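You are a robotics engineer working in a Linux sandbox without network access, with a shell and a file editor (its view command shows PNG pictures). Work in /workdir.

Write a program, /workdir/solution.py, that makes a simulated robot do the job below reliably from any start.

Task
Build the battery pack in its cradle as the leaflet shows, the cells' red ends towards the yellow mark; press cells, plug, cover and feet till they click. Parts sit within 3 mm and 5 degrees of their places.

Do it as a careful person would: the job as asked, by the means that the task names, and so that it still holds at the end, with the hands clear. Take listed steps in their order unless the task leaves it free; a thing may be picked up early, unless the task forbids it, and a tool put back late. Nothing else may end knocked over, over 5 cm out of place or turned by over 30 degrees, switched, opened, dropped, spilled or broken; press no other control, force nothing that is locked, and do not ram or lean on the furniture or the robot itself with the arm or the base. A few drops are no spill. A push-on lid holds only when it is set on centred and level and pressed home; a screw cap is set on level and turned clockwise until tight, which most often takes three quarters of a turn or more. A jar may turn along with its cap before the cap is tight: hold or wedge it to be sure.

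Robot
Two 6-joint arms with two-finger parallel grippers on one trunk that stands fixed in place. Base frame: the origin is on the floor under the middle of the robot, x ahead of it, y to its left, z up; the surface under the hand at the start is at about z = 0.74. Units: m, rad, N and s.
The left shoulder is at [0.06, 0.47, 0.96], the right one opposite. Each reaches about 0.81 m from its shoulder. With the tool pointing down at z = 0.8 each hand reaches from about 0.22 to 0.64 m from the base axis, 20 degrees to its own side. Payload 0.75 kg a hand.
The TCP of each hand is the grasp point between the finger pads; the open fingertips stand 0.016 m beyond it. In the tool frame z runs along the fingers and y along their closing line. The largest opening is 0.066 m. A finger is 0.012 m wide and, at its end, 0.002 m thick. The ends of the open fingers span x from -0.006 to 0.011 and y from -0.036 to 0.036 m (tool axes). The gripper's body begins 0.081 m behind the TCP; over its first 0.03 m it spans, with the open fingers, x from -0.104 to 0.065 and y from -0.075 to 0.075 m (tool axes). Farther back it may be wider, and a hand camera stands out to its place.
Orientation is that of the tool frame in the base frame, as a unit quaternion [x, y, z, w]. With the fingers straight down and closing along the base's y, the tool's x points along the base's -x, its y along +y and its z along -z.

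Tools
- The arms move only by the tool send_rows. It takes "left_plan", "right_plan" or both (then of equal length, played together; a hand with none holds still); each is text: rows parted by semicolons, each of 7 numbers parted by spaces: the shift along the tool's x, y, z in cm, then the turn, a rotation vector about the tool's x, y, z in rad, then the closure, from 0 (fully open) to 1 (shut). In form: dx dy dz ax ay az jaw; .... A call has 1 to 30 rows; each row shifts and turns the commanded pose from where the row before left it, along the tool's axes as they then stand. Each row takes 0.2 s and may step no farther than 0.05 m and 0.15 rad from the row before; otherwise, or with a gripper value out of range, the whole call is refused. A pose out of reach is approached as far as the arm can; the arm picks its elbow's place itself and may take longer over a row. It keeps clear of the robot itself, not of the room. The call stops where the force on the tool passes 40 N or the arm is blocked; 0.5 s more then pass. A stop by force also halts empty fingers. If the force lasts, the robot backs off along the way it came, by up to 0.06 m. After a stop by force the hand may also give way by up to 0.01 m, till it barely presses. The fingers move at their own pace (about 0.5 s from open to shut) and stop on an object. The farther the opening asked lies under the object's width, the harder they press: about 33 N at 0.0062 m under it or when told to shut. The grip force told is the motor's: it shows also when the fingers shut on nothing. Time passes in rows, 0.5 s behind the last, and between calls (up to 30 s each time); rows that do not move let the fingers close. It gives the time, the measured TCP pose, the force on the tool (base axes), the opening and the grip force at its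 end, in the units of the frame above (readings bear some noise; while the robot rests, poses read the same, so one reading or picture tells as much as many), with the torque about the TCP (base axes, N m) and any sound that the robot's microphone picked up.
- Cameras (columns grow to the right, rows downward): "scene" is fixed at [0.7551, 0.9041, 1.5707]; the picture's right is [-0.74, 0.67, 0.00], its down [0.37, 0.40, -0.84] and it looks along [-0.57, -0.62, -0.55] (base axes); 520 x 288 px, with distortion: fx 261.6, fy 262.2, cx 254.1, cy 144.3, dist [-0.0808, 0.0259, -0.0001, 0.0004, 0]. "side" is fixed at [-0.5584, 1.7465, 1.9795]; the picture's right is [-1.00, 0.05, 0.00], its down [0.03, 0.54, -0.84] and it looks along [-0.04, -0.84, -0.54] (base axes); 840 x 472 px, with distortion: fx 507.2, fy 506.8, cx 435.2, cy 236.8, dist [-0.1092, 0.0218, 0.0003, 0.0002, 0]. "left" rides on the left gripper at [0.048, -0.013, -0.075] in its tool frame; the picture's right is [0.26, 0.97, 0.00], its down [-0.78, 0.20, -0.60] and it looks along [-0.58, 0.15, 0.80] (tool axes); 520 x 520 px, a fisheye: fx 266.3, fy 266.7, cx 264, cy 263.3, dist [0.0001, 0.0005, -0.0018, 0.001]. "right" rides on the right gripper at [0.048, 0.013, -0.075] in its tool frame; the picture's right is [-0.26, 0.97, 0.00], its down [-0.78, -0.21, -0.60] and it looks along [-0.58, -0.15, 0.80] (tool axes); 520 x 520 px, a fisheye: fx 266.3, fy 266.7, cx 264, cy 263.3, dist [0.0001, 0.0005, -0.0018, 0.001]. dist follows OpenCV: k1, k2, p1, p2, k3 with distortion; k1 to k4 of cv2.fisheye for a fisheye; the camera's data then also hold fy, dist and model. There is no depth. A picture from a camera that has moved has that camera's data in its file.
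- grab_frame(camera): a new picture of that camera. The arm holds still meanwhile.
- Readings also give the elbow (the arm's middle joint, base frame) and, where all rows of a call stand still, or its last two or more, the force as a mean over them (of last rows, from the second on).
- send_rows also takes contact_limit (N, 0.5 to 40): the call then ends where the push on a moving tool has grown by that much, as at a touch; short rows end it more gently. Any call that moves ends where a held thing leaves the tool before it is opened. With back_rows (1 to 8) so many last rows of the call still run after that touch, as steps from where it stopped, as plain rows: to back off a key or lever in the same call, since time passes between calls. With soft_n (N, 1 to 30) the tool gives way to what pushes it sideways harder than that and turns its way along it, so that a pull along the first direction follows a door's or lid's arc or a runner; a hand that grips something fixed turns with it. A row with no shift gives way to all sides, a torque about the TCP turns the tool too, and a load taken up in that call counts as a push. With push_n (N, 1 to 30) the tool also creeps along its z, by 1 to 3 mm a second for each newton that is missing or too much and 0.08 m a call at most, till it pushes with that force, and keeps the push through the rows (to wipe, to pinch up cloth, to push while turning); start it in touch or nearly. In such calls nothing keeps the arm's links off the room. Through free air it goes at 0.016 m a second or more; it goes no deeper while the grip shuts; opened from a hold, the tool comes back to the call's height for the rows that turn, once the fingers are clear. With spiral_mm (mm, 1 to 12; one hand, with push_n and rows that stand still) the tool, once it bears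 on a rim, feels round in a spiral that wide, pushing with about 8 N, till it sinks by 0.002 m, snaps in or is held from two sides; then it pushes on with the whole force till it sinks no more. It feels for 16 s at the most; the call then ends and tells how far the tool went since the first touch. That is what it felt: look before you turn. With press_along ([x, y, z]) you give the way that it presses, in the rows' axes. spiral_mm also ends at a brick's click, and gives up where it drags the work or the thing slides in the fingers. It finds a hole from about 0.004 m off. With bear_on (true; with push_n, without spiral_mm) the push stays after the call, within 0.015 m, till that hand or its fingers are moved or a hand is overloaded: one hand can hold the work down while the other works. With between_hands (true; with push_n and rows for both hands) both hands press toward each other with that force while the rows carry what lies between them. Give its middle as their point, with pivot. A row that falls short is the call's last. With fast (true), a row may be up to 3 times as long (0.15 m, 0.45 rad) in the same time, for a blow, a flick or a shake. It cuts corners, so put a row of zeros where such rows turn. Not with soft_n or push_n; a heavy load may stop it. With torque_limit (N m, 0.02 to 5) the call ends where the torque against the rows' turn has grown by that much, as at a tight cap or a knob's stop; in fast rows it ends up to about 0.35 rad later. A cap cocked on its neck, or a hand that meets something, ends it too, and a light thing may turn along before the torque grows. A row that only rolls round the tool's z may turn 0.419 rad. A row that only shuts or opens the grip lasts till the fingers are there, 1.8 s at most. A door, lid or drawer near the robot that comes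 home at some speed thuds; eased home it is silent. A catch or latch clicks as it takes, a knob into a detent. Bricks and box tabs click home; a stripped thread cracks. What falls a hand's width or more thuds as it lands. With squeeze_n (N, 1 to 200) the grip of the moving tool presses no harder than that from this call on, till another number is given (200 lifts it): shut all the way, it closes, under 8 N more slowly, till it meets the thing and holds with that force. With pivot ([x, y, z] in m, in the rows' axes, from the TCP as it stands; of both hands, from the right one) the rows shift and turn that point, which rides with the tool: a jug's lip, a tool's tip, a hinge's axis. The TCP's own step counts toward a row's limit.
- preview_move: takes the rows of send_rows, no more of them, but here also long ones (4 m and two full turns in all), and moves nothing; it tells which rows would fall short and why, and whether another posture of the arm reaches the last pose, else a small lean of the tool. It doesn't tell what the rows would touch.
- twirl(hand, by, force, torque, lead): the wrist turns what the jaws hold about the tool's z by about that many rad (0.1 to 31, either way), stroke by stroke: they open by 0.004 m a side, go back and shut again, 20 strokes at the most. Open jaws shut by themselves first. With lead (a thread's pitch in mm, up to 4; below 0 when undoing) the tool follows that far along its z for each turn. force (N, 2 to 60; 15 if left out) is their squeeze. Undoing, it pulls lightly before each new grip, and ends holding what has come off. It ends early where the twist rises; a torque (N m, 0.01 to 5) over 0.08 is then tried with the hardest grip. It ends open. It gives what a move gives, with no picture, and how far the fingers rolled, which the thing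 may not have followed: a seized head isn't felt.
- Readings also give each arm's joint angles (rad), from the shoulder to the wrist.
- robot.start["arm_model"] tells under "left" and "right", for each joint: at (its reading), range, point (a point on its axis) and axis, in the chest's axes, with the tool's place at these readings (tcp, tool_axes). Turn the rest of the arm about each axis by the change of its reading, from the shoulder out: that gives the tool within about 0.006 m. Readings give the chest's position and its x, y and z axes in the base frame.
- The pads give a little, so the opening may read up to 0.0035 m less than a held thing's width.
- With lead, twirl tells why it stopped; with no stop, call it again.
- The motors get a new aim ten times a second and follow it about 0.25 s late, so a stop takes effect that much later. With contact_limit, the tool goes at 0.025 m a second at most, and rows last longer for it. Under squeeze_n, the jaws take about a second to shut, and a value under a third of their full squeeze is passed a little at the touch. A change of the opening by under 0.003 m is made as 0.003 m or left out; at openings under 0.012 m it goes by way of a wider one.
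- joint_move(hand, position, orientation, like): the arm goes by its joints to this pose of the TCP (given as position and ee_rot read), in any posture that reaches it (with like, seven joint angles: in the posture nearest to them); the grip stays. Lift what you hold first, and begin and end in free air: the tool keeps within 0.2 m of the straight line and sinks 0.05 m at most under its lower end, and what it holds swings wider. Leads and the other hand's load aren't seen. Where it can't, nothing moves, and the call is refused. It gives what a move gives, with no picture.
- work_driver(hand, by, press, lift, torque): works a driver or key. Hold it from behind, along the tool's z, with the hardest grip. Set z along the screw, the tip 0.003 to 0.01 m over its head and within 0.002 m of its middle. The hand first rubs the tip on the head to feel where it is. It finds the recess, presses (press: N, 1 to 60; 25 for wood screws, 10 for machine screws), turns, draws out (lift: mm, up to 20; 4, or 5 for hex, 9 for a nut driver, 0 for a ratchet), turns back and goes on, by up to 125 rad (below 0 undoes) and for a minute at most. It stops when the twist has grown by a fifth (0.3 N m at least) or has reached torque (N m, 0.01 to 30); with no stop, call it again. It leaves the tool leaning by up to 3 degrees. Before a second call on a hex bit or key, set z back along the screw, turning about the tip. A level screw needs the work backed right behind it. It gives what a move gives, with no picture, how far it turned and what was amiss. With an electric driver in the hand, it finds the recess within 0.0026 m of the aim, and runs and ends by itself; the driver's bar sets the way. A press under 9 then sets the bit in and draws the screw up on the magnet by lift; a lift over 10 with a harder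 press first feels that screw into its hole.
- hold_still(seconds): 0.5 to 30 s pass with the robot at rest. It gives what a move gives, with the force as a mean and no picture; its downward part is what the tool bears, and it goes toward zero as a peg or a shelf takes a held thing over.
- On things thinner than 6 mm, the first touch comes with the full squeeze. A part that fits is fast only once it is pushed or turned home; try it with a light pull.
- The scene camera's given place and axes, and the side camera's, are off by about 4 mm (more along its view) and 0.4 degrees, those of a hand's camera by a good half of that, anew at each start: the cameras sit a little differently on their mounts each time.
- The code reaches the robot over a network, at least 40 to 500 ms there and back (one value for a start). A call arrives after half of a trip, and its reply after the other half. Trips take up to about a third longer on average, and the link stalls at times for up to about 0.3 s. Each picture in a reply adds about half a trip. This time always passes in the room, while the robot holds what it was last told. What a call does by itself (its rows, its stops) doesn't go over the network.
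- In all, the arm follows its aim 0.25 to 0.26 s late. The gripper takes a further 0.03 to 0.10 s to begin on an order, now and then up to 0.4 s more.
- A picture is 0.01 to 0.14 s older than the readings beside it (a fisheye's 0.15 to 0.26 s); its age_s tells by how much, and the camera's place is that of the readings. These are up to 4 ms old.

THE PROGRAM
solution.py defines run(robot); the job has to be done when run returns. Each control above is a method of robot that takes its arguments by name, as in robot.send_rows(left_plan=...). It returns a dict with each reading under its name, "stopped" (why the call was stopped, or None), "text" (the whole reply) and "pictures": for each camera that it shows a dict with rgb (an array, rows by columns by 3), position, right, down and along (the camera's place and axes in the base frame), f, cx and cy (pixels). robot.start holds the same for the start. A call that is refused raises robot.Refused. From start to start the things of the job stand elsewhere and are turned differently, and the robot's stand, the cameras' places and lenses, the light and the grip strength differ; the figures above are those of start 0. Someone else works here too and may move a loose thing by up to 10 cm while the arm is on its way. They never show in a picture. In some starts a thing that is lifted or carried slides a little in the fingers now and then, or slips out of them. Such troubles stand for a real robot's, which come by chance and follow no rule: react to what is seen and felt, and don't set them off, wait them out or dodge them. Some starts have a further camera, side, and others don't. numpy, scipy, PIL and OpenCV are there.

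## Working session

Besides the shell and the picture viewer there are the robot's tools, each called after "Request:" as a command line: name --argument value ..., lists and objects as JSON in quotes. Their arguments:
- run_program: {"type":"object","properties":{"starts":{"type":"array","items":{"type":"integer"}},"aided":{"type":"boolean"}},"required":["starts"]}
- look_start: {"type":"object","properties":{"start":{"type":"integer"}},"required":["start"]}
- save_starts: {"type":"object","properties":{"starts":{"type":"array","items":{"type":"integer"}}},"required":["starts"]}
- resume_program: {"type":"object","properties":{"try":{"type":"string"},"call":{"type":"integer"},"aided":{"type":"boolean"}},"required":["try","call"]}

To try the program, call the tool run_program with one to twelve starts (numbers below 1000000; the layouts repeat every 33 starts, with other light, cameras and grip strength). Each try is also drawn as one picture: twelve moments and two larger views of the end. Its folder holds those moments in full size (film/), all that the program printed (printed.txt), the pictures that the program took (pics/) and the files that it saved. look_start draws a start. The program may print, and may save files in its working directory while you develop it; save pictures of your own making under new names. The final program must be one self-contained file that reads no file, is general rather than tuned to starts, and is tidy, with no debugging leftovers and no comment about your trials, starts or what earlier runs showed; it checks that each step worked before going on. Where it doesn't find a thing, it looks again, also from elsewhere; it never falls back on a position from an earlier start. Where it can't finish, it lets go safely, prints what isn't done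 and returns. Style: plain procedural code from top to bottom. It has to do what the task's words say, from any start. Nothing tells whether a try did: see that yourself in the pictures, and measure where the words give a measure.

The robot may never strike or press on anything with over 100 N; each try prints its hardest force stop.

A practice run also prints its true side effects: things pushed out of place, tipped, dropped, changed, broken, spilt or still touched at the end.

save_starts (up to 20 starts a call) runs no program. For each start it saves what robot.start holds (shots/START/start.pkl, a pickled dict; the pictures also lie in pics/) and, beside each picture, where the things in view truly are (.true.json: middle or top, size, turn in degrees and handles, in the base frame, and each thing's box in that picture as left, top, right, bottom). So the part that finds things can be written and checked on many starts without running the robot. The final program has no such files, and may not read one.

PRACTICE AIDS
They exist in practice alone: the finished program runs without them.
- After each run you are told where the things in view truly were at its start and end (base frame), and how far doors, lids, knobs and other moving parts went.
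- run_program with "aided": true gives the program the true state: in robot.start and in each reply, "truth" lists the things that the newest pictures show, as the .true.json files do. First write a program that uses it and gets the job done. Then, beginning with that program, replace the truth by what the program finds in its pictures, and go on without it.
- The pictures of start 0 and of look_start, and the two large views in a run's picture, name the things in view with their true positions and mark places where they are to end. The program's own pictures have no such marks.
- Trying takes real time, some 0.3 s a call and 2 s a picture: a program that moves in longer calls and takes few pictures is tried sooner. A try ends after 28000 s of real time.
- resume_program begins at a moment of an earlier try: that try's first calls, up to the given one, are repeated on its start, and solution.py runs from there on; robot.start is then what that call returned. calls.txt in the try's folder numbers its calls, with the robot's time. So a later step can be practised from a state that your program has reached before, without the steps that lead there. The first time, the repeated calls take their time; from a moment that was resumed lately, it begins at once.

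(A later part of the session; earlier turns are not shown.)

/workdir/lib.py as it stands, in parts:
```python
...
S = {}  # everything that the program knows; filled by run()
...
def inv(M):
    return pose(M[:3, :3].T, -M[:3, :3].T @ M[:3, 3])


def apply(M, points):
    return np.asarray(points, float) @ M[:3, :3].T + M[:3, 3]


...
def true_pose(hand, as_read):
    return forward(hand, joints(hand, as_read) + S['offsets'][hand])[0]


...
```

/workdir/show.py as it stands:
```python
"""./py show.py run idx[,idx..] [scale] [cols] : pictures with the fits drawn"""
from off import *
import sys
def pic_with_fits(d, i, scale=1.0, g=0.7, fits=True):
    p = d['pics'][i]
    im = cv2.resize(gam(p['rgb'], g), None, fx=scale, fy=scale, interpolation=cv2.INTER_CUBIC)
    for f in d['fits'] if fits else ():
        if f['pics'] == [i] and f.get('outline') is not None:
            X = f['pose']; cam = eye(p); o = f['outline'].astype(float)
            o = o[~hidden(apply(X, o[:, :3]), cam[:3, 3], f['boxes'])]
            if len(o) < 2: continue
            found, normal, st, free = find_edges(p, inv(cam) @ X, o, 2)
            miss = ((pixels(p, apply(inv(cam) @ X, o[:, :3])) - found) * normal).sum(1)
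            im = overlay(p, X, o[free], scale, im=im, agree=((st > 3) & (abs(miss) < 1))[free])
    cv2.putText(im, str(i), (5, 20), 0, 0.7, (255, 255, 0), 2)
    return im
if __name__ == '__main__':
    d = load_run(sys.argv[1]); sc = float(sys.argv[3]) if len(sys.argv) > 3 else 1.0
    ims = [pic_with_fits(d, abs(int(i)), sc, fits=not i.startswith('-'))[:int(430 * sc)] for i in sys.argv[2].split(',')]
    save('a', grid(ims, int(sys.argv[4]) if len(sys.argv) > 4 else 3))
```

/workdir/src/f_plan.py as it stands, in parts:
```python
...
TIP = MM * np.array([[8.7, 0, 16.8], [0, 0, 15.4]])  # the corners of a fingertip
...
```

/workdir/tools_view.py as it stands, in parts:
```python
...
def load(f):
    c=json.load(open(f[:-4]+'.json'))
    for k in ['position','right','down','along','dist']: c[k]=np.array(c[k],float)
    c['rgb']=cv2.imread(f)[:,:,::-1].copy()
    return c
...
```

```bash
cd /workdir; cp -r src bak/src_034; awk '/PUT board/{f=1} f{print} /PUT cover/{exit}' runs/034_start126/notes.txt | cut -c1-210 | head -90
```

```text
[559|92] PUT board True
[572|94] INSPECT True [array([1., 0., 0.])]
[572|94] PLAN plug right seat0 cost 13.0 lean 47 42 from [ 357.4 -129.5  748.5] to [542.2 -13.4 760. ]
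[579|95]  track True [ 0.4 -0.1  0.7  0.   0.2  0.3] 83 0.85
[580|95]  settle [-0.1  0.4  0.6] [ 0.3  0.2 -0. ]
[580|96]  track True [-0.2 -0.1  0.3 -0.1  0.5  0.3] 77 0.79
[582|96]  settle [-0.3  0.3 -0.7] [ 0.  -0.   0.2]
[583|96]  settle [-0.3  1.4  0.7] [-0.3 -0.   0.2]
[586|97]  grip True [ 0.9 -0.3 -0.7  0.1  0.6 -0.2] [(41, 0.71), (24, 0.41), (53, 0.91), (44, 0.75), (24, 0.41)] w 39.1
[586|97] TAKE True [-6.6  0.3 -1.8  0.9  0.3 -6.5]
[591|97] ANCHOR right [340.3 -87.9 791.8]
[598|98]  grip True [-0.1  0.1 -0.1 -0.  -0.1 -0.1] [(3, 0.05), (55, 0.95), (55, 0.95), (23, 0.41), (58, 1.0)] w 39.1
[598|98]  station [1.2 0.1 0.5 0.  0.1 0.1] play [ 0.5 -0.1  0.1] [(112, 1.0), (126, 0.98)]
[603|98]  settle [-1.2 -0.7 -3.5] [-0.2  0.4 -0.2]
[603|99]  grip True [-0.   0.  -0.1  0.1 -0.  -0. ] [(28, 0.48), (55, 0.95), (55, 0.95), (29, 0.49), (59, 1.0)] w 39.1
[603|99]  station [0.7 0.2 0.2 0.  0.1 0. ] play [0.  0.1 0. ] [(115, 1.0), (110, 1.0)]
[604|99]  settle [ 0.1 -0.1 -1.4] [0.4 0.2 0. ]
[607|99]   push 3 [-1.1  1.1  2.5] 10.1
[608|99]   push 8 [-1.5  1.5  2. ] 18.7
[610|99]   SAID heard: snap
[610|99]   push 14 [-1.6  1.3  1.1] 24.0
[610|99] LOWER True clicks 1
[611|99]   push 1.0 [-1.9  1.2  1.2] 12.4
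[618|99]   STOP stopped in row 4 (right hand): the force on the tool passed its limit at 40 N (the readings are from after the stop); the commanded pose is now the measured one
[619|99]   STOP stopped in row 4 (right hand): the force on the tool passed its limit at 40 N (the readings are from after the stop); the commanded pose is now the measured one
[619|100]  station [ 0.5  0.3  0.7 -0.   0.1  0.2] play [-0.4  0.5  0.1] [(117, 1.0), (101, 1.0)]
[619|100] PUT plug True
[619|100] PLAN cover right spot cost 4.8 lean 17 18 from [ 601.4 -154.2  740.8] to [ 435. -120.  740.]
[622|100]   STOP stopped in row 4 (right hand): the force on the tool passed its limit at 40 N (the readings are from after the stop); the commanded pose is now the measured one
[623|100]   STOP stopped in row 4 (right hand): the force on the tool passed its limit at 40 N (the readings are from after the stop); the commanded pose is now the measured one
[625|100]   STOP stopped in row 4 (right hand): the force on the tool passed its limit at 40 N (the readings are from after the stop); the commanded pose is now the measured one
[626|100]   STOP stopped in row 3 (right hand): the force on the tool passed its limit at 40 N (the readings are from after the stop); the commanded pose is now the measured one
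[627|100]   STOP stopped in row 4 (right hand): the force on the tool passed its limit at 40 N (the readings are from after the stop); the commanded pose is now the measured one
[628|100]   STOP stopped in row 3 (right hand): the force on the tool passed its limit at 46 N (the readings are from after the stop); the commanded pose is now the measured one
[630|102]   STOP stopped in row 3 (right hand): the force on the tool passed its limit at 47 N (the readings are from after the stop); the commanded pose is now the measured one
[631|104]   STOP stopped in row 3 (right hand): the force on the tool passed its limit at 48 N (the readings are from after the stop); the commanded pose is now the measured one
[636|108] SURVEY 1116112
[644|108] TAKE False 
[644|108] PLAN cover right spot cost 7.3 lean 12 11 from [ 601.1 -154.2  741.4] to [ 510. -135.  740.]
[653|109]  track True [ 0.4  0.1  0.7  0.  -0.3 -0.2] 166 1.00
[655|109]  settle [-2.6 -0.2 -3.4] [-0.3  0.4  0. ]
[655|110]  track True [-0.9  0.1 -1.  -0.1  0.1  0. ] 148 1.00
[656|110]  settle [ 0.4  0.5 -0.2] [ 0.3 -0.   0.1]
[660|110]  settle [0.3 1.  0.8] [-0.  -0.1 -0.1]
[663|111]  grip True [ 0.7  0.3  2.   0.3 -0.2  0.1] [(119, 1.0), (119, 1.0)] w 57.0
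[663|111] TAKE True [-10.3  -0.3   3.5 -19.1  -0.2   3.1]
[668|112]  grip True [ 0.1 -0.   0.1 -0.2  0.  -0. ] [(119, 1.0), (119, 1.0)] w 57.0
[676|113]  track True [-0.7 -1.5  2.8  0.1 -0.1 -0.1] 156 1.00
[676|113] PLAN cover left seat0 cost 8.6 lean 29 29 from [ 511.6 -134.4  742.8] to [543.5 106.  754.5]
[687|114]  track True [ 1.8  0.8 -1.   0.2  0.3 -0.3] 182 0.94
[689|114]  settle [-0.7  3.2 -1.3] [ 0.1 -0.1 -0.3]
[689|115]  track True [ 0.2  0.1 -0.5  0.2 -0.   0. ] 180 0.93
[694|115]  settle [ 2.6 -2.2 13.9] [-0.9 -0.7 -0. ]
[697|115]  settle [-0.3  0.2  0.9] [0.1 0.  0. ]
[700|116]  grip True [-0.3 -0.4  2.1 -0.  -0.1 -0. ] [(161, 0.92), (161, 0.92)] w 57.3
[700|116] TAKE True [78.7  0.4  4.2 71.8  0.4  9.8]
[705|117]  grip True [ 0.1  0.  -0.1  0.1 -0.  -0. ] [(156, 0.89), (156, 0.89)] w 57.3
[705|117]  station [ 0.3  0.7 -0.8 -0.  -0.1 -0.1] play [ 0.6  0.1 -0. ] [(36, 1.0), (28, 0.8)]
[708|117]  settle [ 0.3 -1.2  1. ] [-0.2 -0.2 -0.4]
[708|118]  grip True [-0.   0.   0.2  0.2  0.1 -0. ] [(153, 0.87), (153, 0.87)] w 57.3
[708|118]  station [-0.5  0.6 -0.6 -0.  -0.1 -0.1] play [0. 0. 0.] [(33, 0.97), (19, 0.66)]
[710|118]  settle [-0.7  0.3 -0.5] [-0.1 -0.   0.1]
[712|118]   push 3 [-0.9 -0.9  1.2] 6.0
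[714|118]   push 8 [-0.8 -0.7  0.8] 12.7
[715|118]   push 14 [-0.7 -0.6  0.5] 20.4
[716|118]   push 20 [-0.5  0.1  0.9] 25.8
[716|118] LOWER True clicks 0
[721|119]  station [-0.4  0.4 -0.6 -0.  -0.2 -0.2] play [0. 0. 0.] [(91, 1.0), (17, 0.81)]
[721|119]  offset [0.8 0.1 1.4 0.4 0.  0.1] 175 0.90
[729|119]  settle [-0.3  0.5  2.9] [ 0.  -0.4 -0.1]
[731|119]   push 4 [-1.8 -4.9 18.5] 11.1
[733|119]   SAID heard: snap
[733|119]   push 10 [-2.1 -5.2 17.6] 15.8
[735|119] TIPS True
[735|119] HOME True True
[735|119] PUT cover True
```

```bash
cd /workdir && cat src/g_act.py
```

```text
# ---------------------------------------------------------------- moving about

def underside(kind):
    """Points along the lower and upper rims of a thing."""
    low, high = np.reshape(SOLIDS[kind][0], (3, 2)).T * MM
    return np.array([(x, y, z) for x in np.linspace(low[0], high[0], int((high[0] - low[0]) / 0.012) + 2)
                     for y in np.linspace(low[1], high[1], 3) for z in (low[2], high[2])])


def travel(hand, goal, held=None):
    """Goes to the pose, no higher than is needed to pass over everything; tells whether it got there."""
    points = np.vstack([finger_points(max(opening(hand), S['jaw'][hand])), BODY])
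    if held:
        points = np.vstack([points, apply(held['grip'], underside(held['kind']))])
    path = np.array([tool(hand)] + route(hand, tool(hand), goal, 0.015))
    heights = widened(np.maximum(height_map(held), np.clip(2 * S['strangers'], 0.012, 0.135)), 25)
    z = path[:, 2, 3] + np.clip(sinking(heights, path, points) + 0.018, 0, None)
    z = np.maximum.reduce([z, np.r_[z[1:], 0], np.r_[0, z[:-1]]])
    z = np.minimum(np.maximum.accumulate(z), np.maximum.accumulate(z[::-1])[::-1])
    raised = [pulled_in(hand, shift(z=height - M[2, 3]) @ M) for M, height in zip(path, z)]
    first, last = (raised[:1] * 2 * int(z[0] - path[0, 2, 3] > 0.004)), (raised[-1:] * int(z[-1] - goal[2, 3] > 0.004))
    return move(hand, *first, *raised[1:-1][::1 if held else 2], *last * 2, goal)


def carry(hand, goal, thing):
    """Travels with the thing, going higher if the arm is stopped; tells whether the fingers still hold it."""
    if not travel(hand, goal, thing) and holds(hand, thing):
        rise(hand, 0.04)
        travel(hand, goal, thing)
    return holds(hand, thing)


def settle(hand, goal, across, height, pace=0.012, free=True):
    """Moves straight to the pose and tries again while the tool misses it by more than across or height."""
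    for _ in range(5):
        if not move(hand, goal, pace=pace, free=free):
            return False
        miss = (tool(hand) - goal)[:3, 3]
        if np.hypot(miss[0], miss[1]) < across and abs(miss[2]) < height:
            break
    return True


def rise(hand, height):
    return move(hand, pulled_in(hand, shift(z=height) @ tool(hand)), pace=0.012, free=False)


def go_to_rest(hand):
    S['jaw'][hand] = WIDEST
    if np.linalg.norm(tool(hand)[:3, 3] - rest_pose(hand)[:3, 3]) > 0.03 and not travel(hand, rest_pose(hand)):
        rise(hand, 0.08)
        travel(hand, rest_pose(hand))


def look_around():
    """Finds all loose things anew."""
    for hand in HANDS:
        go_to_rest(hand)
    survey(overview())
    move_both({hand: [rest_pose(hand)] for hand in HANDS})


# ---------------------------------------------------------------- measuring from close by

def close_views(point, count):
    """Pictures of the point from near by and from different sides."""
    options = {hand: [view_pose(hand, point, distance, yaw * DEG, tilt) for distance in (0.16, 0.22) for yaw in range(0, 360, 30)
                      for tilt in (0, 16)] for hand in HANDS}
    options = {hand: [M for M in poses if in_reach(hand, M)] for hand, poses in options.items()}
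    pictures, maps = [], terrain()
    for _ in range(count):
        cost, hand, M = cheapest(options, maps, WIDEST)
        if cost > 8:
            break
        go_to_rest(OTHER[hand])
        S['jaw'][hand] = WIDEST
        travel(hand, M)
        pictures.append(look(hand))
        options = {hand: [other for other in options[hand] if np.linalg.norm(((other - M) @ mount(hand))[:2, 3]) > 0.05]}
    return pictures


def inspect(thing):
    """Finds a small thing anew from near by; tells whether it is there."""
    kind, point = thing['kind'], thing['pose'][:3, 3]
    pictures = close_views(point, 2)
    if pictures:
        S['things'] = [one for one in S['things'] if one is not thing]
        count = len(S['things'])
        find(pictures, kind, point[:2], (0.06, 0.06))
        return len(S['things']) > count
    return True


def search_closely(kind):
    """Looks from near by for things that the overview has not shown: where one was let go, and at the cradle."""
    points = list(apply(S['cradle'], [(0.06, 0, 0.01), (-0.06, 0, 0.01)]))
    for point in [S['let go at'][kind]] + points if kind in S['let go at'] else points:
        pictures = close_views(point, 2) if missing(kind) else []
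        if pictures:
            find(pictures, kind, point[:2], (0.15, 0.15))


def track(picture, thing):
    """Measures a resting thing anew; tells whether it is about where it was thought to be."""
    kind, boxes, start = thing['kind'], others(thing), thing['pose']
    height, lean = 0.0012, 0.03 if kind == 'cell' else 0.01
    if kind == 'foot' and start[2, 3] < TABLE + 0.003:  # its outline tells little about its height
        height, start = 0.0003, shift(z=TABLE - start[2, 3]) @ start
    result = refit([picture], kind, start, 0.002, height, lean, boxes)
    if result['share'] < 0.7:
        start = scan(picture, SHAPES[kind], start, 0.009, 10 * DEG, boxes)
        result = clearly_better(result, refit([picture], kind, start, 0.003, height, lean, boxes))
    if result['share'] < 0.6 and kind in MAY_LIE_HIGH:
        result = clearly_better(result, refit_askew([picture], kind, thing['pose'], boxes))
    if result['share'] < (0.4 if kind == 'foot' else 0.5) or result['count'] < 14:
        return False
    thing['pose'] = result['pose']
    return True


def squeezed(grip):
    """The pose in the tool frame that a thing takes when the fingers shut on it."""
    axis = np.abs(grip[1, :3]).argmax()
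    side = grip[:3, axis] * np.sign(grip[1, axis])
    turn = rot(np.cross(side, [0, 1, 0]))
    at_tips = apply(inv(grip), TIP.mean(0)) * (np.arange(3) != axis)
    return pose(turn @ grip[:3, :3], TIP.mean(0) - turn @ grip[:3, :3] @ at_tips)


def measure_grip(picture, thing):
    """Measures how the thing lies between the fingers; tells whether it is seen there."""
    kind, frame = thing['kind'], true_pose(picture['hand'], picture['tool'])
    closing = np.abs(thing['grip'][1, :3]) > 0.7
    usual = HELD_SHAPES.get(kind, [SHAPES[kind]])
    thing['pose'] = frame @ thing['grip']
    follow_shell()
    boxes, results = others() if kind == 'shell' else (), []
    for shapes, slide, turn, radii in ((usual + SHADED_SHAPES.get(kind, []), 0.0008, 1 * DEG, (5, 3, 2, 2)),
                                       (usual, 0.005, 8 * DEG, (16, 12, 9, 7, 5, 3, 2, 2))):
        spread = np.r_[np.where(closing, 0.0005, slide), np.where(closing, turn, 1 * DEG)]
        if kind == 'cell':
            spread[3] = 1e-5
        if kind == 'foot':  # its outline tells little about how deep it sits between the fingers, or how it leans
            spread[np.abs(thing['grip'][2, :3]).argmax()], spread[3:] = 0.0002, 0.5 * DEG
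        fits = [fit([picture], shape, thing['pose'], spread, boxes, radii) for shape in shapes]
        results.append(max(fits, key=lambda result: result['count']))
    result = clearly_better(*results)
    if result['share'] < 0.45 or result['count'] < 10:
        return False
    thing['grip'] = inv(frame) @ result['pose']
    return True


def measure_station(picture, kind, held=None):
    """Where this picture has that frame, or None if the shell is gone. It keeps track of the shell's play in the cradle."""
    cradle, = known('cradle')
    frame = true_pose(picture['hand'], picture['tool'])
    boxes = [bulk(dict(held, pose=frame @ held['grip']), 1.5 * MM)] if held else []
    boxes += others(held, cradle)
    pack = [bulk(thing, MM) for thing in known('shell', True) + known('cover', True)]
    good = lambda result: result['share'] > 0.45 and result['count'] > 25
    spread = np.array([0.0008] * 3 + [0.004] * 3)
    plate = fit([picture], cradle_shape, cradle['pose'], spread, boxes + pack, (5, 3, 2, 2))
    change = plate['pose'] @ inv(cradle['pose']) if good(plate) else np.eye(4)
    if kind == 'shell':
        return change @ cradle['pose']
    start = change @ seat_frame(kind)
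    result = fit([picture], shell_shape, start, [0.0009, 0.0006, 0.0002, 0.001, 0.001, 0.004], boxes, (6, 4, 3, 2, 2))
    S['doubt'] |= result['share'] < 0.6 and result['in view'] > 30
    if not good(result):
        return None if result['share'] < 0.2 and result['in view'] > 30 and not known('cover', True) else start
    sure = good(plate) * (1 - np.diag(np.linalg.inv(plate['info'] + np.diag(spread ** -2))) / spread ** 2)
    x, y, _, _, _, turn = untwist(inv(start) @ result['pose']) * sure
    known('shell')[0]['pose'] = seat_frame(kind) @ lying(x, y, 0, turn)
    follow_shell()
    return result['pose']


def relative_to_seat(kind, place, X):
    """The pose X in the frame of a seat at that place, for a symmetric thing the nearer way round."""
    return max((inv(one) @ X for one in variants(kind, place, (0,), True)), key=lambda offset: offset[0, 0])


def offset_from_seat(picture, thing, seat):
    """The thing's pose relative to its seat, or None if it is not seen near there."""
    kind = thing['kind']
    station = measure_station(picture, kind)
    if station is None:
        return None
    start = station @ (seat if kind == 'board' else inv(seat_frame(kind)) @ thing['pose'])
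    height, lean = (0.0007, 0.02) if kind in ('foot', 'board') else (0.003, 0.05)
    boxes = others(thing, *known('cradle'))
    result = refit([picture], kind, upright(start) if kind == 'cell' else start, 0.003, height, lean, boxes)
    if kind == 'board' and result['share'] < 0.75:
        result = clearly_better(result, refit_askew([picture], kind, start, boxes))
    if result['share'] < 0.4 or result['count'] < 12:
        return None
    return relative_to_seat(kind, station @ seat, result['pose'])


# ---------------------------------------------------------------- taking and putting

def holds(hand, thing):
    width = thickness(thing['kind'], inv(thing['grip']))
    return not S['slipped'] and width - 0.005 < opening(hand) < width + 0.004


def widest_release(hand, thing):
    """The opening to let go with: as wide as there is room for, since a finger that grazes the pack on its way up tips it."""
    widths, heights = thickness(thing['kind'], inv(thing['grip'])) + np.arange(4, 27, 2) * MM, height_map(thing)
    depths = np.maximum.accumulate([max(sinking(heights, tool(hand)[None], finger_points(width))[0], 0) for width in widths])
    return widths[max((depths < depths[0] + 0.3 * MM).sum() - 3, 0)]


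def let_go(hand, thing):
    if thing['kind'] in ('foot', 'plug') and holds(hand, thing):  # the arm would spring back and pull it out
        push(hand, np.array([0, 0, -1.0]), 1)
    elif thing['kind'] != 'board':
        relax(hand)
    thing['pose'] = tool(hand) @ thing['grip']
    S['let go at'][thing['kind']] = np.r_[thing['pose'][:2, 3], CRADLE_TOP]
    set_jaw(hand, widest_release(hand, thing))
    rise(hand, 0.02)
    S['jaw'][hand] = WIDEST
    rise(hand, 0.025)


def take(plan):
    """Picks the thing up as planned; tells whether the hand holds it."""
    hand, thing, G = plan['hand'], plan['thing'], plan['grasp']
    kind, planned = thing['kind'], thing['pose']
    in_thing = inv(planned) @ plan['from'] @ G
    go_to_rest(OTHER[hand])
    S['jaw'][hand] = WIDEST
    there = travel(hand, shift(z=0.06) @ planned @ in_thing)
    for height in (0.03, 0.018):
        if not there or not track(look(hand), thing):
            return start_over(hand, planned @ in_thing)
        miss = untwist(inv(planned) @ thing['pose'])
        if np.linalg.norm(miss[:3]) > 0.01 or np.linalg.norm(miss[3:]) > 12 * DEG:
            return False
        goal = thing['pose'] @ in_thing
        if height < 0.02:
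            S['jaw'][hand] = min(thickness(kind, G) + LEEWAY, WIDEST)
        there = settle(hand, shift(z=height) @ goal, 0.0013 if height < 0.02 else 0.01, 0.01)
    if not there or not settle(hand, goal, 0.003, 0.0013, 0.006, False):
        return start_over(hand, goal)
    if kind == 'cell' and abs(goal[2, 1]) > 0.34:  # the lower finger has to stay on the bench while it closes
        push(hand, np.array([0, 0, -2.0]), 2, 0.002)
        set_jaw(hand, 0.023)
        push(hand, np.array([0, 0, -2.0]), 2, 0.002)
    set_jaw(hand, 0)
    at_pick, S['slipped'] = tool(hand), False
    thing['grip'] = squeezed(inv(at_pick) @ goal @ inv(G))
    if holds(hand, thing) and rise(hand, 0.03):
        if measure_grip(look(hand), thing) or kind == 'foot':  # a foot may not stand out against the bench
            return True
        move(hand, at_pick, pace=0.007, free=False)
    let_go(hand, thing)
    return start_over(hand, goal)


def start_over(hand, grasp_pose):
    """Notes that a grasp has failed and looks at everything again."""
    S['failed'].append((hand, grasp_pose))
    rise(hand, 0.03)
    look_around()
    return False


def set_down(plan):
    """Puts the held thing on a free spot of the bench."""
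    hand, thing = plan['hand'], plan['thing']
    goal = lambda height: shift(z=height) @ plan['to'] @ inv(thing['grip'])
    if carry(hand, goal(0.025), thing):
        measure_grip(look(hand), thing)
        move(hand, goal(0.008))
        move(hand, goal(0), pace=0.004, free=False)
        push(hand, np.array([0, 0, -2.0]), 2, 0.001)
    let_go(hand, thing)
    thing['pose'] = plan['rest']
    follow_shell()
    if S['slipped'] or not track(look(hand), thing) and thing['kind'] != 'plug':
        look_around()


# How high over its seat a thing is still free, where it begins to bear, under which height it is
# surely past the seat's rim, and under which it is as good as home.
MOUTH = {'shell': 0.011, 'cell': 0.016, 'board': 0.015, 'plug': 0.009, 'cover': 0.012, 'foot': 0.008}
BEARS = {'shell': 0.0, 'cell': 0.004, 'board': 0.002, 'plug': 0.002, 'cover': 0.003, 'foot': 0.002}
ENTERED = {'shell': 0.0022, 'cell': 0.008, 'board': 0.0055, 'plug': 0.0045, 'cover': 0.0034, 'foot': 0.0028}
HOME = {'shell': 0.0018, 'cell': 0.003, 'board': 0.0055, 'plug': 0.003, 'cover': 0.0025, 'foot': 0.0012}
TOP = {'cell': 9, 'plug': 10, 'cover': 16, 'foot': 12}  # mm over its origin; only these kinds click


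def press(hand, forces, clicks):
    """Bears down with each force in turn, till more than so many clicks have been heard."""
    for force in forces:
        if S['clicks'] > clicks or push(hand, np.array([0, 0, -force]), 3, 0.0015)['stopped']:
            break


def press_with_fingertips(thing, place):
    """Presses on the top of a thing that lies loose in its seat; tells whether it is home."""
    kind, clicks, heights = thing['kind'], S['clicks'], []
    for along in {'cover': (0, -45, 45), 'cell': (0, -12, 12)}.get(kind, (0, 0)):
        poses = grasps((0, 180) if kind == 'cell' else (0, 90, 180, 270), PITCHES, (along,), TOP[kind] + 5, 0.7 * MM)
        cost, hand, goal = cheapest(dict.fromkeys(HANDS, list(place @ np.array(poses))), terrain(thing), 0)
        if cost > 10:
            continue
        go_to_rest(OTHER[hand])
        S['jaw'][hand] = 0
        if travel(hand, shift(z=0.02) @ goal) and settle(hand, shift(z=0.004) @ goal, 0.001, 0.003):
            move(hand, shift(z=-0.002) @ goal, pace=0.003, free=False)
            press(hand, (4, 10, 16) if kind == 'cell' else (4, 10, 16, 21), clicks)
            heights.append(tool(hand)[2, 3] - goal[2, 3] + 0.005)
            relax(hand)
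        rise(hand, 0.03)
        if S['clicks'] > clicks:
            return True
    return max(np.abs(heights), default=1) < 0.002


def lower_into_seat(hand, thing, seat):
    """Brings the held thing down into the seat and presses it; tells whether it has gone in."""
    kind, clicks = thing['kind'], S['clicks']
    inward = -0.7 * MM * unit(wrist_of(hand, tool(hand))[:2])  # the arm drifts outward as it comes down
    goal = lambda height: shift(*inward, height) @ place @ inv(thing['grip'])
    offset = lambda: (tool(hand) @ thing['grip'] - place)[:3, 3]
    within = lambda height, across: S['clicks'] > clicks or offset()[2] < height and np.hypot(*offset()[:2]) < across
    for height, across in ((MOUTH[kind] + 0.003, 0.003), (MOUTH[kind], 0.0008)):
        picture = look(hand)
        measure_grip(picture, thing)
        station = measure_station(picture, kind, thing)
        if station is None:
            return False
        place = station @ seat
        settle(hand, goal(height), across, 0.003)
        if not holds(hand, thing):
            return False
    move(hand, goal(BEARS[kind]), pace=0.003, free=False)
    for last in (False, True):
        press(hand, (3, 8), clicks)
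        if kind in TOP and offset()[2] < ENTERED[kind]:
            press(hand, (14, 20), clicks)
        if last or within(HOME[kind], 0.0021 if kind == 'shell' else 0.003) or not holds(hand, thing):
            break
        feel_round(hand)
    entered = within((HOME if kind == 'foot' else ENTERED)[kind], 0.006 if kind == 'cell' else 0.003)
    if entered and kind == 'board':  # it drops the last bit in its guides, as the fingers cannot open between the cells
        relax(hand)
        settle(hand, goal(0.0058), 0.003, 0.0016, free=False)
        entered = offset()[2] < 0.0085
    if not entered:
        relax(hand)
        rise(hand, max(MOUTH[kind] + 0.004 - offset()[2], 0))
    return entered


def lies_in_seat(kind, offset, across):
    """Whether a thing at that offset from its seat needs no more than a press."""
    low = offset[2, 3] < {'cover': 0.0045, 'cell': 0.0065}.get(kind, 0.01)
    if kind in ('shell', 'board'):
        low = raised(kind, offset) < 0.004
    level = kind != 'cell' or abs(offset[2, 0]) < 3.5 * DEG
    return low and level and np.abs(offset[:2, 3]).max() < across and abs(yaw_of(offset)) < 5 * DEG


def press_home(picture, thing, seat):
    """Presses the thing home if the picture shows it lying in the seat; tells whether it is seen at all."""
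    kind = thing['kind']
    offset = offset_from_seat(picture, thing, seat)
    thing['checked'] = True
    if offset is None:
        return False
    thing['pose'] = seat_frame(kind) @ seat @ offset
    if lies_in_seat(kind, offset, 0.004 if kind in ('cell', 'cover') else 0.0027):
        if kind not in TOP or press_with_fingertips(thing, seat_frame(kind) @ seat):
            mark_placed(thing, seat)
    return True


def put_in(plan, seat):
    """Brings the held thing into its seat, presses it home and checks the result."""
    hand, thing = plan['hand'], plan['thing']
    kind, clicks, entered = thing['kind'], S['clicks'], False
    as_held = inv(seat_frame(kind)) @ plan['to']
    carry(hand, shift(z=MOUTH[kind] + 0.018) @ plan['to'] @ inv(thing['grip']), thing)
    for _ in range(8 if kind == 'board' else 4):
        entered = entered or holds(hand, thing) and lower_into_seat(hand, thing, as_held)
        S['doubt'] |= not entered  # drawing it out again may have lifted the shell
    if not entered and holds(hand, thing):
        set_down(dict(plan, to=plan['from'], rest=plan['from']))
    else:
        let_go(hand, thing)
    if entered and kind == 'shell':  # it is checked from several sides
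        mark_placed(thing, seat)
        S['doubt'] = True
    elif entered and S['clicks'] > clicks and kind in TOP:
        mark_placed(thing, seat)
        measure_station(look(hand), kind)
    elif entered and not press_home(look(hand), thing, seat):
        S['doubt'] = True
    if S['doubt']:
        look_around()


def fill_from_near(kind, seat):
    """Presses home a thing that has fallen into the seat; tells whether the seat is filled."""
    for thing in known(kind, False):
        if not thing.get('checked') and lies_in_seat(kind, relative_to_seat(kind, seat_frame(kind) @ seat, thing['pose']), 0.006):
            for picture in close_views(thing['pose'][:3, 3], 1):
                press_home(picture, thing, seat)
            return thing['placed']
    return False
```

```bash
cd /workdir && awk '{print}' runs/034_start126/calls.txt | awk -F'[ =]' '1' | grep -n "" | sed -n '1,3p' | cut -c1-200; python3 - <<'E'
import re
L=open('/workdir/runs/034_start126/calls.txt').read().split('\n')
for l in L:
    m=re.search(r'(\d+\.?\d*) s',l)
    if m and 606<float(m.group(1))<640: print(l[:260])
E
```

```text
1:1 0.8 s joint_move
2:2 1.6 s joint_move
3:3 3.4 s send_rows
376 607.0 s send_rows
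377 608.3 s send_rows
378 609.7 s send_rows
379 610.6 s send_rows
380 616.5 s send_rows
381 617.8 s send_rows
382 619.1 s send_rows
383 619.2 s grab_frame
384 622.2 s send_rows
385 623.4 s send_rows
386 624.9 s send_rows
387 626.0 s send_rows
388 627.2 s send_rows
389 628.4 s send_rows
390 628.4 s grab_frame
391 628.5 s grab_frame
392 629.7 s send_rows
393 629.8 s grab_frame
394 629.9 s grab_frame
395 631.1 s send_rows
396 631.1 s grab_frame
397 631.3 s grab_frame
398 636.5 s send_rows
399 636.6 s grab_frame
400 636.7 s grab_frame
```

```bash
cd /workdir && ./py show.py runs/034_start126 99,100,102,104,106,108 0.8 3
```

```text
(no output)
```

View /workdir/v/a.png

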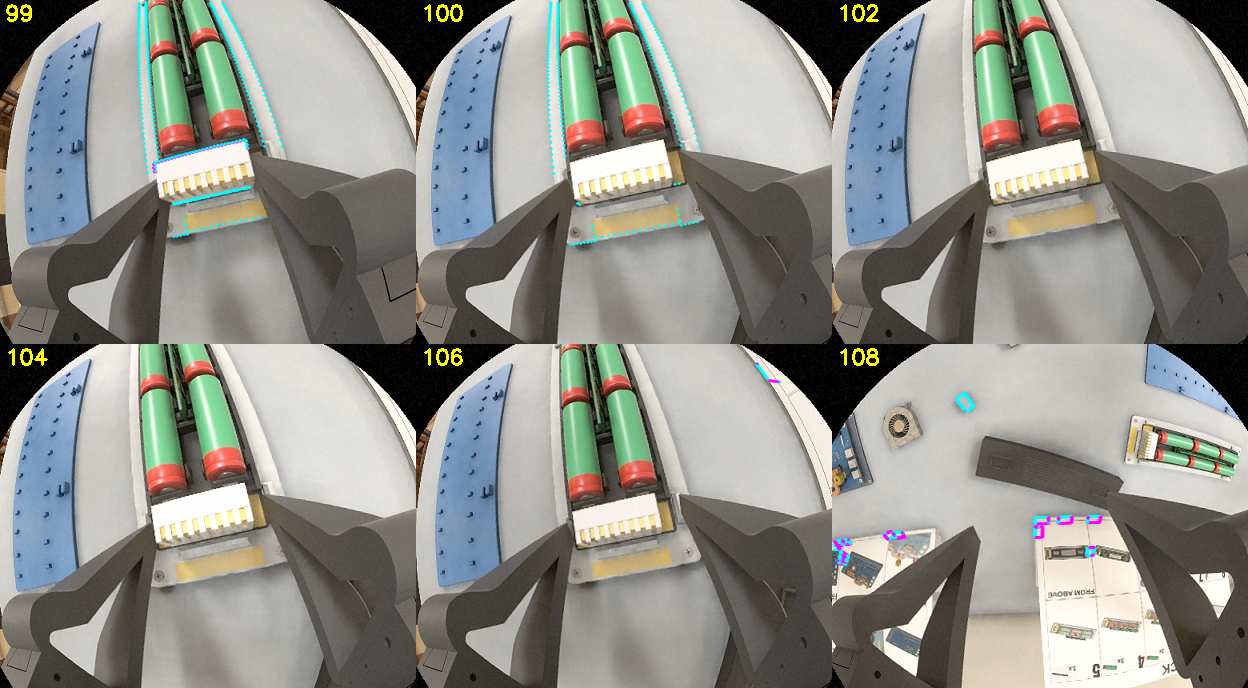

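```bash
cd /workdir && cat > t1.py <<'E'
from off import *
d=pickle.load(open('runs/034_start126/log.pkl','rb')); S.update(d['S'])
C=S['cradle']
for i in (99,100,102,104,106):
    p=d['pics'][i]; T=true_pose(p['hand'],p['tool']); w=p['opening']
    print(i,round(w*1000,1),[ (apply(inv(C)@T,TIP+[0,s*w/2,0])*1000).round(1).tolist() for s in (1,-1)], (inv(C)@T)[:3,2].round(2))
E
./py t1.py; sed -n 1,110p src/f_plan.py
```

```text
99 39.1 [[[107.4, 17.9, 20.4], [114.9, 17.9, 15.7]], [[107.5, -21.2, 20.7], [115.0, -21.2, 16.0]]] [-0.66 -0.01 -0.75]
100 54.5 [[[104.0, 27.2, 11.4], [111.6, 27.3, 6.8]], [[105.0, -27.3, 11.5], [112.5, -27.2, 6.9]]] [-0.65 -0.01 -0.76]
102 54.8 [[[104.5, 27.6, 12.0], [112.1, 27.7, 7.5]], [[105.3, -27.2, 11.3], [112.9, -27.0, 6.8]]] [-0.64  0.   -0.77]
104 54.5 [[[105.0, 27.6, 11.2], [112.6, 27.7, 6.8]], [[105.3, -26.8, 10.8], [112.8, -26.8, 6.3]]] [-0.64  0.   -0.77]
106 54.5 [[[104.8, 30.5, 23.9], [112.4, 30.7, 19.4]], [[105.8, -24.0, 22.6], [113.4, -23.7, 18.1]]] [-0.64  0.01 -0.77]


# ---------------------------------------------------------------- planning grasps

TIP = MM * np.array([[8.7, 0, 16.8], [0, 0, 15.4]])  # the corners of a fingertip


# Points on the hand's body, on the camera's stalk, on the bracket opposite to it and on the wrist.
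BODY = MM * np.array([(x, y, z) for x in (-40, -20, 0, 20, 40) for y in np.linspace(-75, 75, 9) for z in (-78, -111)]
                     + [(x, y, z) for x in (50, 66) for y in (-26, -9, 9, 26) for z in (-64, -90)]
                     + [(x, y, z) for x, z in ((-60, -88), (-82, -81), (-104, -84), (-122, -115), (-100, -150)) for y in (-30, -10, 10, 30)]
                     + [(x, y, z) for x in (-40, 0, 40) for y in (-40, 0, 40) for z in (-160, -200, -235)])


def finger_points(width):
    """Points on the fingers at that opening, in the tool frame."""
    fingers = []
    for back in (0, 2, 4, 7, 10, 14, 19, 25, 32, 40, 50, 60):
        near, far, out = 8.7 + 0.1 * back, -0.29 * back, 2 + 0.78 * back
        rim = np.array([(far, 0), (far, 2 + 0.1 * back), (near - 8, out), (near, out), (near, 0), (far, 0)])
        fingers += [(*(a + (b - a) * t), 16.3 - back) for a, b in zip(rim, rim[1:]) for t in (0, 0.33, 0.67)]
    fingers = MM * np.array(fingers) + [0, width / 2, 0]
    return np.vstack([fingers, fingers * [1, -1, 1]])


def grasp(turn, pitch, along, lowest, softness=1.0):
    """The tool in a thing's frame: turned about z and leaning between its fingers by these degrees,
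    its tips so many mm along the thing and their lowest corner at that height. With a small softness (m),
    it is that corner which lies there, rather than the tips' middle."""
    R = rz(turn * DEG) @ ry(pitch * DEG) @ DOWN
    tip = TIP @ R.T
    middle = np.average(tip, 0, np.exp(-tip[:, 2] / softness))
    return pose(R, np.array([along, 0, lowest]) * MM - [*middle[:2], tip[:, 2].min()])


def grasps(turns, pitches, alongs, lowest, softness=1.0):
    return [grasp(turn, pitch, along, lowest, softness) for turn in turns for pitch in pitches for along in alongs]


PITCHES = range(-42, 37, 6)
GRASPS = {
    'shell': grasps((0, 180), PITCHES, range(-75, 76, 15), 1.5),
    'cover': grasps((0, 180), PITCHES, range(-75, 76, 15), 4),
    'cell': grasps((0, 180), PITCHES, (-10, -5, 0, 5, 10), -3.2),
    'board': grasps((0, 180), PITCHES, (-30, -15, 0, 15, 30), 13),
    'plug': [pose(ry(a * DEG) @ rz(turn * DEG) @ DOWN) @ shift(-0.004, 0, -0.012) for a in range(-180, 180, 6) for turn in (0, 180)]
    + [pose(ry(a * DEG) @ rz(np.pi / 2)) @ G for a in (0, 90, 180, 270) for G in grasps((0, 180), PITCHES, (0,), -3)],
    'foot': grasps((0, 180, 90, 270), PITCHES, (0,), 7),
}
GRASPS = {kind: np.array(poses) for kind, poses in GRASPS.items()}
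SIZE = {'shell': (238, 58, 18), 'cover': (220, 58, 16), 'cell': (65, 18, 18), 'board': (124, 2, 18), 'plug': (16, 40, 20),
        'foot': (24, 14, 12)}
LEEWAY = 0.011  # by how much the fingers open beyond a thing to take it


def thickness(kind, G):
    """How thick the thing is between the fingers, for a grasp G."""
    return SIZE[kind][np.abs(G[:3, 1]).argmax()] * MM


def widened(heights, size):
    return cv2.dilate(heights, cv2.getStructuringElement(cv2.MORPH_ELLIPSE, (size, size)))


def terrain(*but):
    """The height map, widened a little and a lot."""
    heights = height_map(*but)
    return [widened(heights, size) for size in (3, 9, 25)]


def sinking(heights, poses, points):
    """For each pose, how deep the lowest of its points lies under the map."""
    moved = (points @ poses[:, :3, :3].transpose(0, 2, 1) + poses[:, None, :3, 3] - MAP[0, 0]).astype(np.float32)
    u, v = (np.clip(moved[..., i] / MM + 0.5, 0, heights.shape[1 - i] - 1).astype(int) for i in (0, 1))
    return (heights[v, u] - moved[..., 2]).max(1)


def reach_cost(hand, poses):
    """Infinite for poses out of reach; grows with the tool's lean, a flat view and towards the arm's limits."""
    wrist, room = wrist_of(hand, poses), slack(hand, poses)
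    distance = np.linalg.norm(wrist, axis=1)
    heading = np.arctan2(wrist[:, 1], wrist[:, 0])
    dip = np.arctan2(-wrist[:, 2], np.hypot(wrist[:, 0], wrist[:, 1])) + np.arccos(np.clip(distance / (UPPER_ARM + FOREARM), 0, 1))
    forearm = np.stack([np.cos(heading) * np.cos(dip), np.sin(heading) * np.cos(dip), -np.sin(dip)], 1)
    local = np.einsum('nij,ni->nj', poses[:, :3, :3], forearm)
    roll = np.abs(np.arctan2(local[:, 1], -local[:, 0]))
    lean = np.arccos(np.clip(-poses[:, 2, 2], -1, 1))
    cost = 0.6 * (lean / (30 * DEG)) ** 2 + np.clip((0.016 - room) / 0.009, 0, None) ** 2 + np.clip((roll - 2.5) / 0.3, 0, None) ** 2
    cost += np.clip((np.arccos(-poses[:, 2, :3] @ MOUNT[hand][:3, 2]) - 45 * DEG) / (16 * DEG), 0, None) ** 2
    good = (room > 0.003) & (distance > 0.24) & (local[:, 2] < 0.88) & (roll < 2.8) & (lean < 50 * DEG)
    doubtful = good & (poses[:, 0, 3] < TRUNK[0] + 0.24)
    body = BODY @ poses[doubtful][:, :3:2, :3].transpose(0, 2, 1) + poses[doubtful][:, None, :3:2, 3]
    good[doubtful] = ~(body < TRUNK).all(2).any(1)
    return np.where(good, cost, np.inf)


def touch_cost(maps, poses, width):
    """Grows with how near the gripper, at that opening, comes to anything."""
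    fingers = finger_points(min(width, WIDEST))
    deep = lambda heights, points, margin, most: np.clip((sinking(heights, poses, points) + margin) / MM, 0, most)
    return (0.8 * deep(maps[0], fingers, 0, 15) + 0.15 * deep(maps[1], fingers, 0, 15)
            + 0.4 * deep(maps[1], BODY, 0.004, 30) + 0.08 * deep(maps[2], BODY, 0.015, 30))


def variants(kind, X, rolls, either_way):
    """The poses that stand for the same place."""
    if kind == 'cell':
        return [X @ pose(rx(roll * DEG)) for roll in rolls]
    return [X, X @ pose(rz(np.pi))] if either_way and kind in ('cover', 'board', 'foot') else [X]
```

```bash
cd /workdir && grep -n "force on the tool" runs/034_start125/notes.txt runs/034_start144/notes.txt | cut -c1-170; echo; awk '/PUT board/{f=1} f{print} /PLAN cover/{if(f)exit}' runs/034_start125/notes.txt | grep -v "grip\|SAID" | cut -c1-150 | sed -n 8,75p
```

```text
runs/034_start125/notes.txt:261:[714|108]   FELT stopped in row 2 (right hand): the force on the tool passed its limit at 40 N (the readings are from after the stop); the
runs/034_start144/notes.txt:310:[823|128]   FELT stopped in row 2 (left hand): the force on the tool passed its limit at 40 N (the readings are from after the stop); the 
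runs/034_start144/notes.txt:335:[894|141]   FELT stopped in row 2 (left hand): the force on the tool passed its limit at 40 N (the readings are from after the stop); the 

[556|90]  settle [-0.9  0.8 -0.1] [0.1 0.2 0.2]
[559|91] TAKE True [-7.3  0.2  2.9 -1.7  0.2 -3.9]
[573|93]  track True [ 7.1  0.2 -0.3  0.   0.2 -0.5] 81 0.83
[580|95] INSPECT True [array([0., 0., 1.])]
[580|95] PLAN plug right seat0 cost 0.8 lean 17 18 from [ 366.6 -181.5  750.1] to [493.1  -9.3 759. ]
[586|96]  track True [ 0.1 -0.1  0.3 -0.1  0.1 -0.3] 94 0.96
[588|96]  settle [-0.9 -0.8 -1.2] [-0.3  0.4  0.2]
[588|97]  track True [ 0.2  0.2 -0.5 -0.1 -0.   0.1] 92 0.94
[589|97]  settle [-0.6 -0.8  0.8] [ 0.  -0.1 -0. ]
[591|97]  settle [-1.   0.2 -0.8] [-0.   0.1 -0.2]
[593|98] TAKE True [-5.4  0.  -4.7  3.3 -0.  -5.9]
[598|99]  station [ 0.4 -0.3  0.2  0.  -0.1  0.1] play [ 0.  -0.1  0. ] [(82, 0.99), (72, 0.97)]
[599|99]  settle [-1.1  0.1 -2.8] [-0.2  0.3 -0.2]
[599|100]  station [ 0.3 -0.1  0.4  0.  -0.1  0.1] play [ 0.  -0.   0.1] [(75, 1.0), (64, 0.97)]
[602|100]  settle [ 0.4 -0.2  0.7] [-0.1 -0.1  0. ]
[605|100]   push 3 [-0.8  1.1  5.8] 7.9
[606|100]   push 8 [-1.   1.3  5.6] 14.6
[619|100]   FELT stopped in row 2 (right hand): it sank and bears again, or is held from two sides; the commanded pose is now the measured one
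[619|100] ANCHOR right [493.6 -15.8 769. ]
[620|100]   push spiral [-1.4  0.2  0.8] 0
[621|100]   push 3 [-1.4  0.3  0.7] 10.3
[622|100]   push 8 [-1.4  0.4  0.6] 11.8
[624|100]   push 14 [-1.3  0.4  0.4] 17.4
[625|100]   push 20 [-0.9  0.  -0.5] 19.8
[625|100] LOWER True clicks 1
[626|100]   push 1.0 [-1.  -0.1 -0.5] 8.3
[630|101]  station [-0.2  1.2  1.8 -0.  -0.2  0.2] play [-0.5  0.4  0.2] [(124, 1.0), (97, 0.98)]
[630|101] PUT plug True
[630|101] PLAN cover right seat0 cost 5.0 lean 36 36 from [504.3 -78.4 743. ] to [493.5 110.7 753.5]
```

```bash
cd /workdir && awk '/PUT plug/{f=1} f{print}' runs/034_start144/notes.txt | grep -v "grip\|SAID\| track\|settle" | cut -c1-170 | head -80
```

```text
[682|103] PUT plug True
[682|103] PLAN cover right seat0 cost 0.2 lean 11 11 from [ 393.5 -230.   741.1] to [446.2  11.9 753.1]
[694|106] TAKE True [-4.6  0.3  3.9  4.2  0.3  3.5]
[698|107]  station [0. 0. 0. 0. 0. 0.] play [0. 0. 0.] [(23, 1.0), (0, 0.0)]
[700|108]  station [-0.  -0.1 -0.  -0.  -0.   0. ] play [0. 0. 0.] [(43, 0.93), (0, 0.0)]
[707|108]   push 3 [-0.5  0.5  5.8] 11.1
[708|108]   push 8 [-0.6  0.6  5.6] 15.6
[715|108]   FELT stopped in row 2 (right hand): it sank and bears again, or is held from two sides; the commanded pose is now the measured one
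[715|108] ANCHOR right [445.1   3.7 771.8]
[716|108]   push spiral [ 0.8 -1.8  1.4] 0
[716|108] LOWER True clicks 1
[721|109]  station [ 0.8 -0.9  0.3  0.  -0.  -0.1] play [ 0.4 -0.6 -0. ] [(139, 0.9), (261, 0.98)]
[721|109] PUT cover True
[721|109] PLAN foot right seat1 cost 0.0 lean 0 0 from [ 319.7 -360.   738.1] to [446.3 -66.5 769.3]
[737|112] TAKE True [ 0.2  5.6  5.9  0.2 -3.1  7.3]
[743|113]  station [-0.6  0.3  0.2  0.   0.   0.1] play [0. 0. 0.] [(105, 0.99), (95, 0.44)]
[744|114]  station [-0.1 -0.3  0.4 -0.  -0.   0. ] play [0. 0. 0.] [(101, 1.0), (69, 0.33)]
[749|114]   push 3 [-0.2 -0.5  1.6] 11.4
[750|114]   push 8 [-0.2 -0.3  1.6] 15.4
[752|114]   push 14 [-0.3 -0.6  0.5] 18.6
[752|114] LOWER True clicks 1
[753|114]   push 1.0 [-0.6 -0.8  0.6] 3.8
[757|115]  station [-0.5  0.5  0.6 -0.   0.  -0.1] play [-0.1  0.4 -0.1] [(105, 1.0), (143, 0.54)]
[776|123] SURVEY 1116112out
[783|123] PUT foot True
[783|123] PLAN shell left seat0 cost 0.6 lean 13 11 from [445.1  11.6 746.8] to [445.9  11.7 745.1]
[795|126] TAKE True [-2.   0.   2.   6.4 -0.   4.6]
[797|127]  station [0. 0. 0. 0. 0. 0.] play [0. 0. 0.] [(0, 0.0)]
[798|128]  station [0. 0. 0. 0. 0. 0.] play [0. 0. 0.] [(0, 0.0)]
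[806|128]   push 3 [1.9 0.2 4.9] 8.2
[807|128]   push 8 [2.4 0.6 3.5] 12.9
[823|128]   FELT stopped in row 2 (left hand): the force on the tool passed its limit at 40 N (the readings are from after the stop); the commanded pose is now the measur
[823|128] ANCHOR left [446.9   9.1 764.6]
[824|128]   push spiral [-1.9  0.4 -0.2] 0
[825|128]   push 3 [-1.9  0.4 -0.2] 8.2
[827|128]   push 8 [-1.8  0.5 -0.8] 15.3
[827|128] LOWER True clicks 0
[847|136] SURVEY 1116112out
[854|136] PUT shell False
[854|136] PLAN shell left seat0 cost 0.9 lean 14 11 from [444.5  11.9 747.8] to [445.9  11.7 745.1]
[874|139] TAKE True [-3.5  0.   3.5  5.  -0.   5.8]
[877|140]  station [0. 0. 0. 0. 0. 0.] play [0. 0. 0.] [(0, 0.0)]
[878|141]  station [0. 0. 0. 0. 0. 0.] play [0. 0. 0.] [(0, 0.0)]
[883|141]   push 3 [-1.1 -0.1  5.8] 3.3
[885|141]   push 8 [-3.1 -0.7  1.8] 7.2
[894|141]   FELT stopped in row 2 (left hand): the force on the tool passed its limit at 40 N (the readings are from after the stop); the commanded pose is now the measur
[894|141] ANCHOR left [446.9  10.5 766.8]
[895|141]   push spiral [-2.9 -0.1  1. ] 0
[897|141]   push 3 [-2.8 -0.1  0.9] 2.6
[898|141]   push 8 [-2.8  0.1  0.6] 11.6
[898|141] LOWER True clicks 0
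[919|149] SURVEY 1116112
[926|149] PUT shell True
[926|149] PLAN foot right seat0 cost 4.3 lean 29 29 from [ 447.1 -323.9  739.2] to [445.4  89.7 769.3]
[936|152] TAKE True [-1.1  0.2 10.1  7.1  0.2  7. ]
[944|153]  station [ 0.7  0.7  0.1  0.  -0.1  0.1] play [0.2 0.4 0.1] [(71, 1.0), (116, 0.99)]
[946|154]  station [ 1.1 -0.3 -0.1  0.  -0.1 -0. ] play [0.2 0.2 0. ] [(63, 0.97), (118, 0.99)]
[954|154]   push 3 [-1.1 -1.4  3. ] 6.8
[956|154]   push 8 [-1.4 -1.1  2.6] 14.3
[957|154]   push 14 [-0.8 -0.7  1.9] 18.9
[957|154] LOWER True clicks 1
[958|154]   push 1.0 [-1.7 -0.9  1.6] 6.1
[963|155]  station [-0.1 -0.3  0.5  0.   0.  -0.1] play [-0.7 -0.2 -0.1] [(137, 0.83), (277, 1.0)]
[963|155] PUT foot True
[978|163] SURVEY 1116112
```

```bash
cd /workdir && ./py show.py runs/034_start144 108,109,113,115,126,128 0.8 3; sed -n 250,275p runs/034_start125/notes.txt | cut -c1-150
```

```text
[696|106]   push 3 [ 0.3 -1.3  4.6] 5.9
[697|106]   push 8 [ 0.1 -0.9  4.7] 11.6
[699|106] LOWER False clicks 0
[699|107]  grip True [-0.4 -0.3 -1.6 -0.1  2.  -0.3] [(100, 0.94), (99, 0.93)] w 57.6
[699|107]  station [ 0.3 -0.7  0.2 -0.  -0.1  0.1] play [0. 0. 0.] [(80, 0.99), (7, 0.78)]
[701|107]  settle [-1.7 -0.  -2.2] [-0.2  0.2  0.2]
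[701|108]  grip True [-0.4 -0.3 -2.8  0.2  2.1 -0.2] [(65, 0.61), (101, 0.93)] w 57.3
[701|108]  station [ 0.1 -0.7  0.2 -0.  -0.1  0.1] play [0. 0. 0.] [(80, 0.96), (8, 0.89)]
[705|108]  settle [ 0.3 -0.2  0.2] [ 0.  -0.1 -0.1]
[708|108]   push 3 [-3.3  1.4  8.9] 6.4
[709|108]   push 8 [-3.8  1.7  8.9] 15.1
[714|108]   FELT stopped in row 2 (right hand): the force on the tool passed its limit at 40 N (the readings are from after the stop); the commanded p
[714|108]   SAID the right tool went since the first touch: [-0.0009, 0.0006, -0.0009]
[714|108] ANCHOR right [495.4  27.9 775.6]
[714|108]   push spiral [-4.2 -2.9  7.6] 0
[716|108]   push 3 [-4.3 -2.6  7.2] 9.7
[717|108]   push 8 [-4.5 -2.4  6.9] 15.8
[719|108] LOWER False clicks 0
[719|109]  grip True [-2.7 -0.4 -5.4  0.1  5.1  0.1] [(19, 0.17), (69, 0.57)] w 57.6
[719|109]  station [ 0.2 -0.8  0.  -0.  -0.1  0.2] play [0. 0. 0.] [(86, 0.99), (8, 0.8)]
[720|109]  settle [ 1.5  0.2 -0.5] [-0.1 -0.3  0.1]
[720|110]  grip True [ 0.1 -0.   0.1  0.   0.   0. ] [(76, 0.62), (74, 0.61)] w 57.6
[720|110]  station [-0.1 -0.2  0.2 -0.  -0.  -0.1] play [0. 0. 0.] [(48, 0.96), (7, 1.0)]
[724|110]  settle [-0.2  0.7  0.7] [ 0.1 -0.2  0.1]
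[727|110]   push 3 [-2.   2.8 11.5] 8.1
[728|110]   push 8 [-3.   2.8 11. ] 15.6
```

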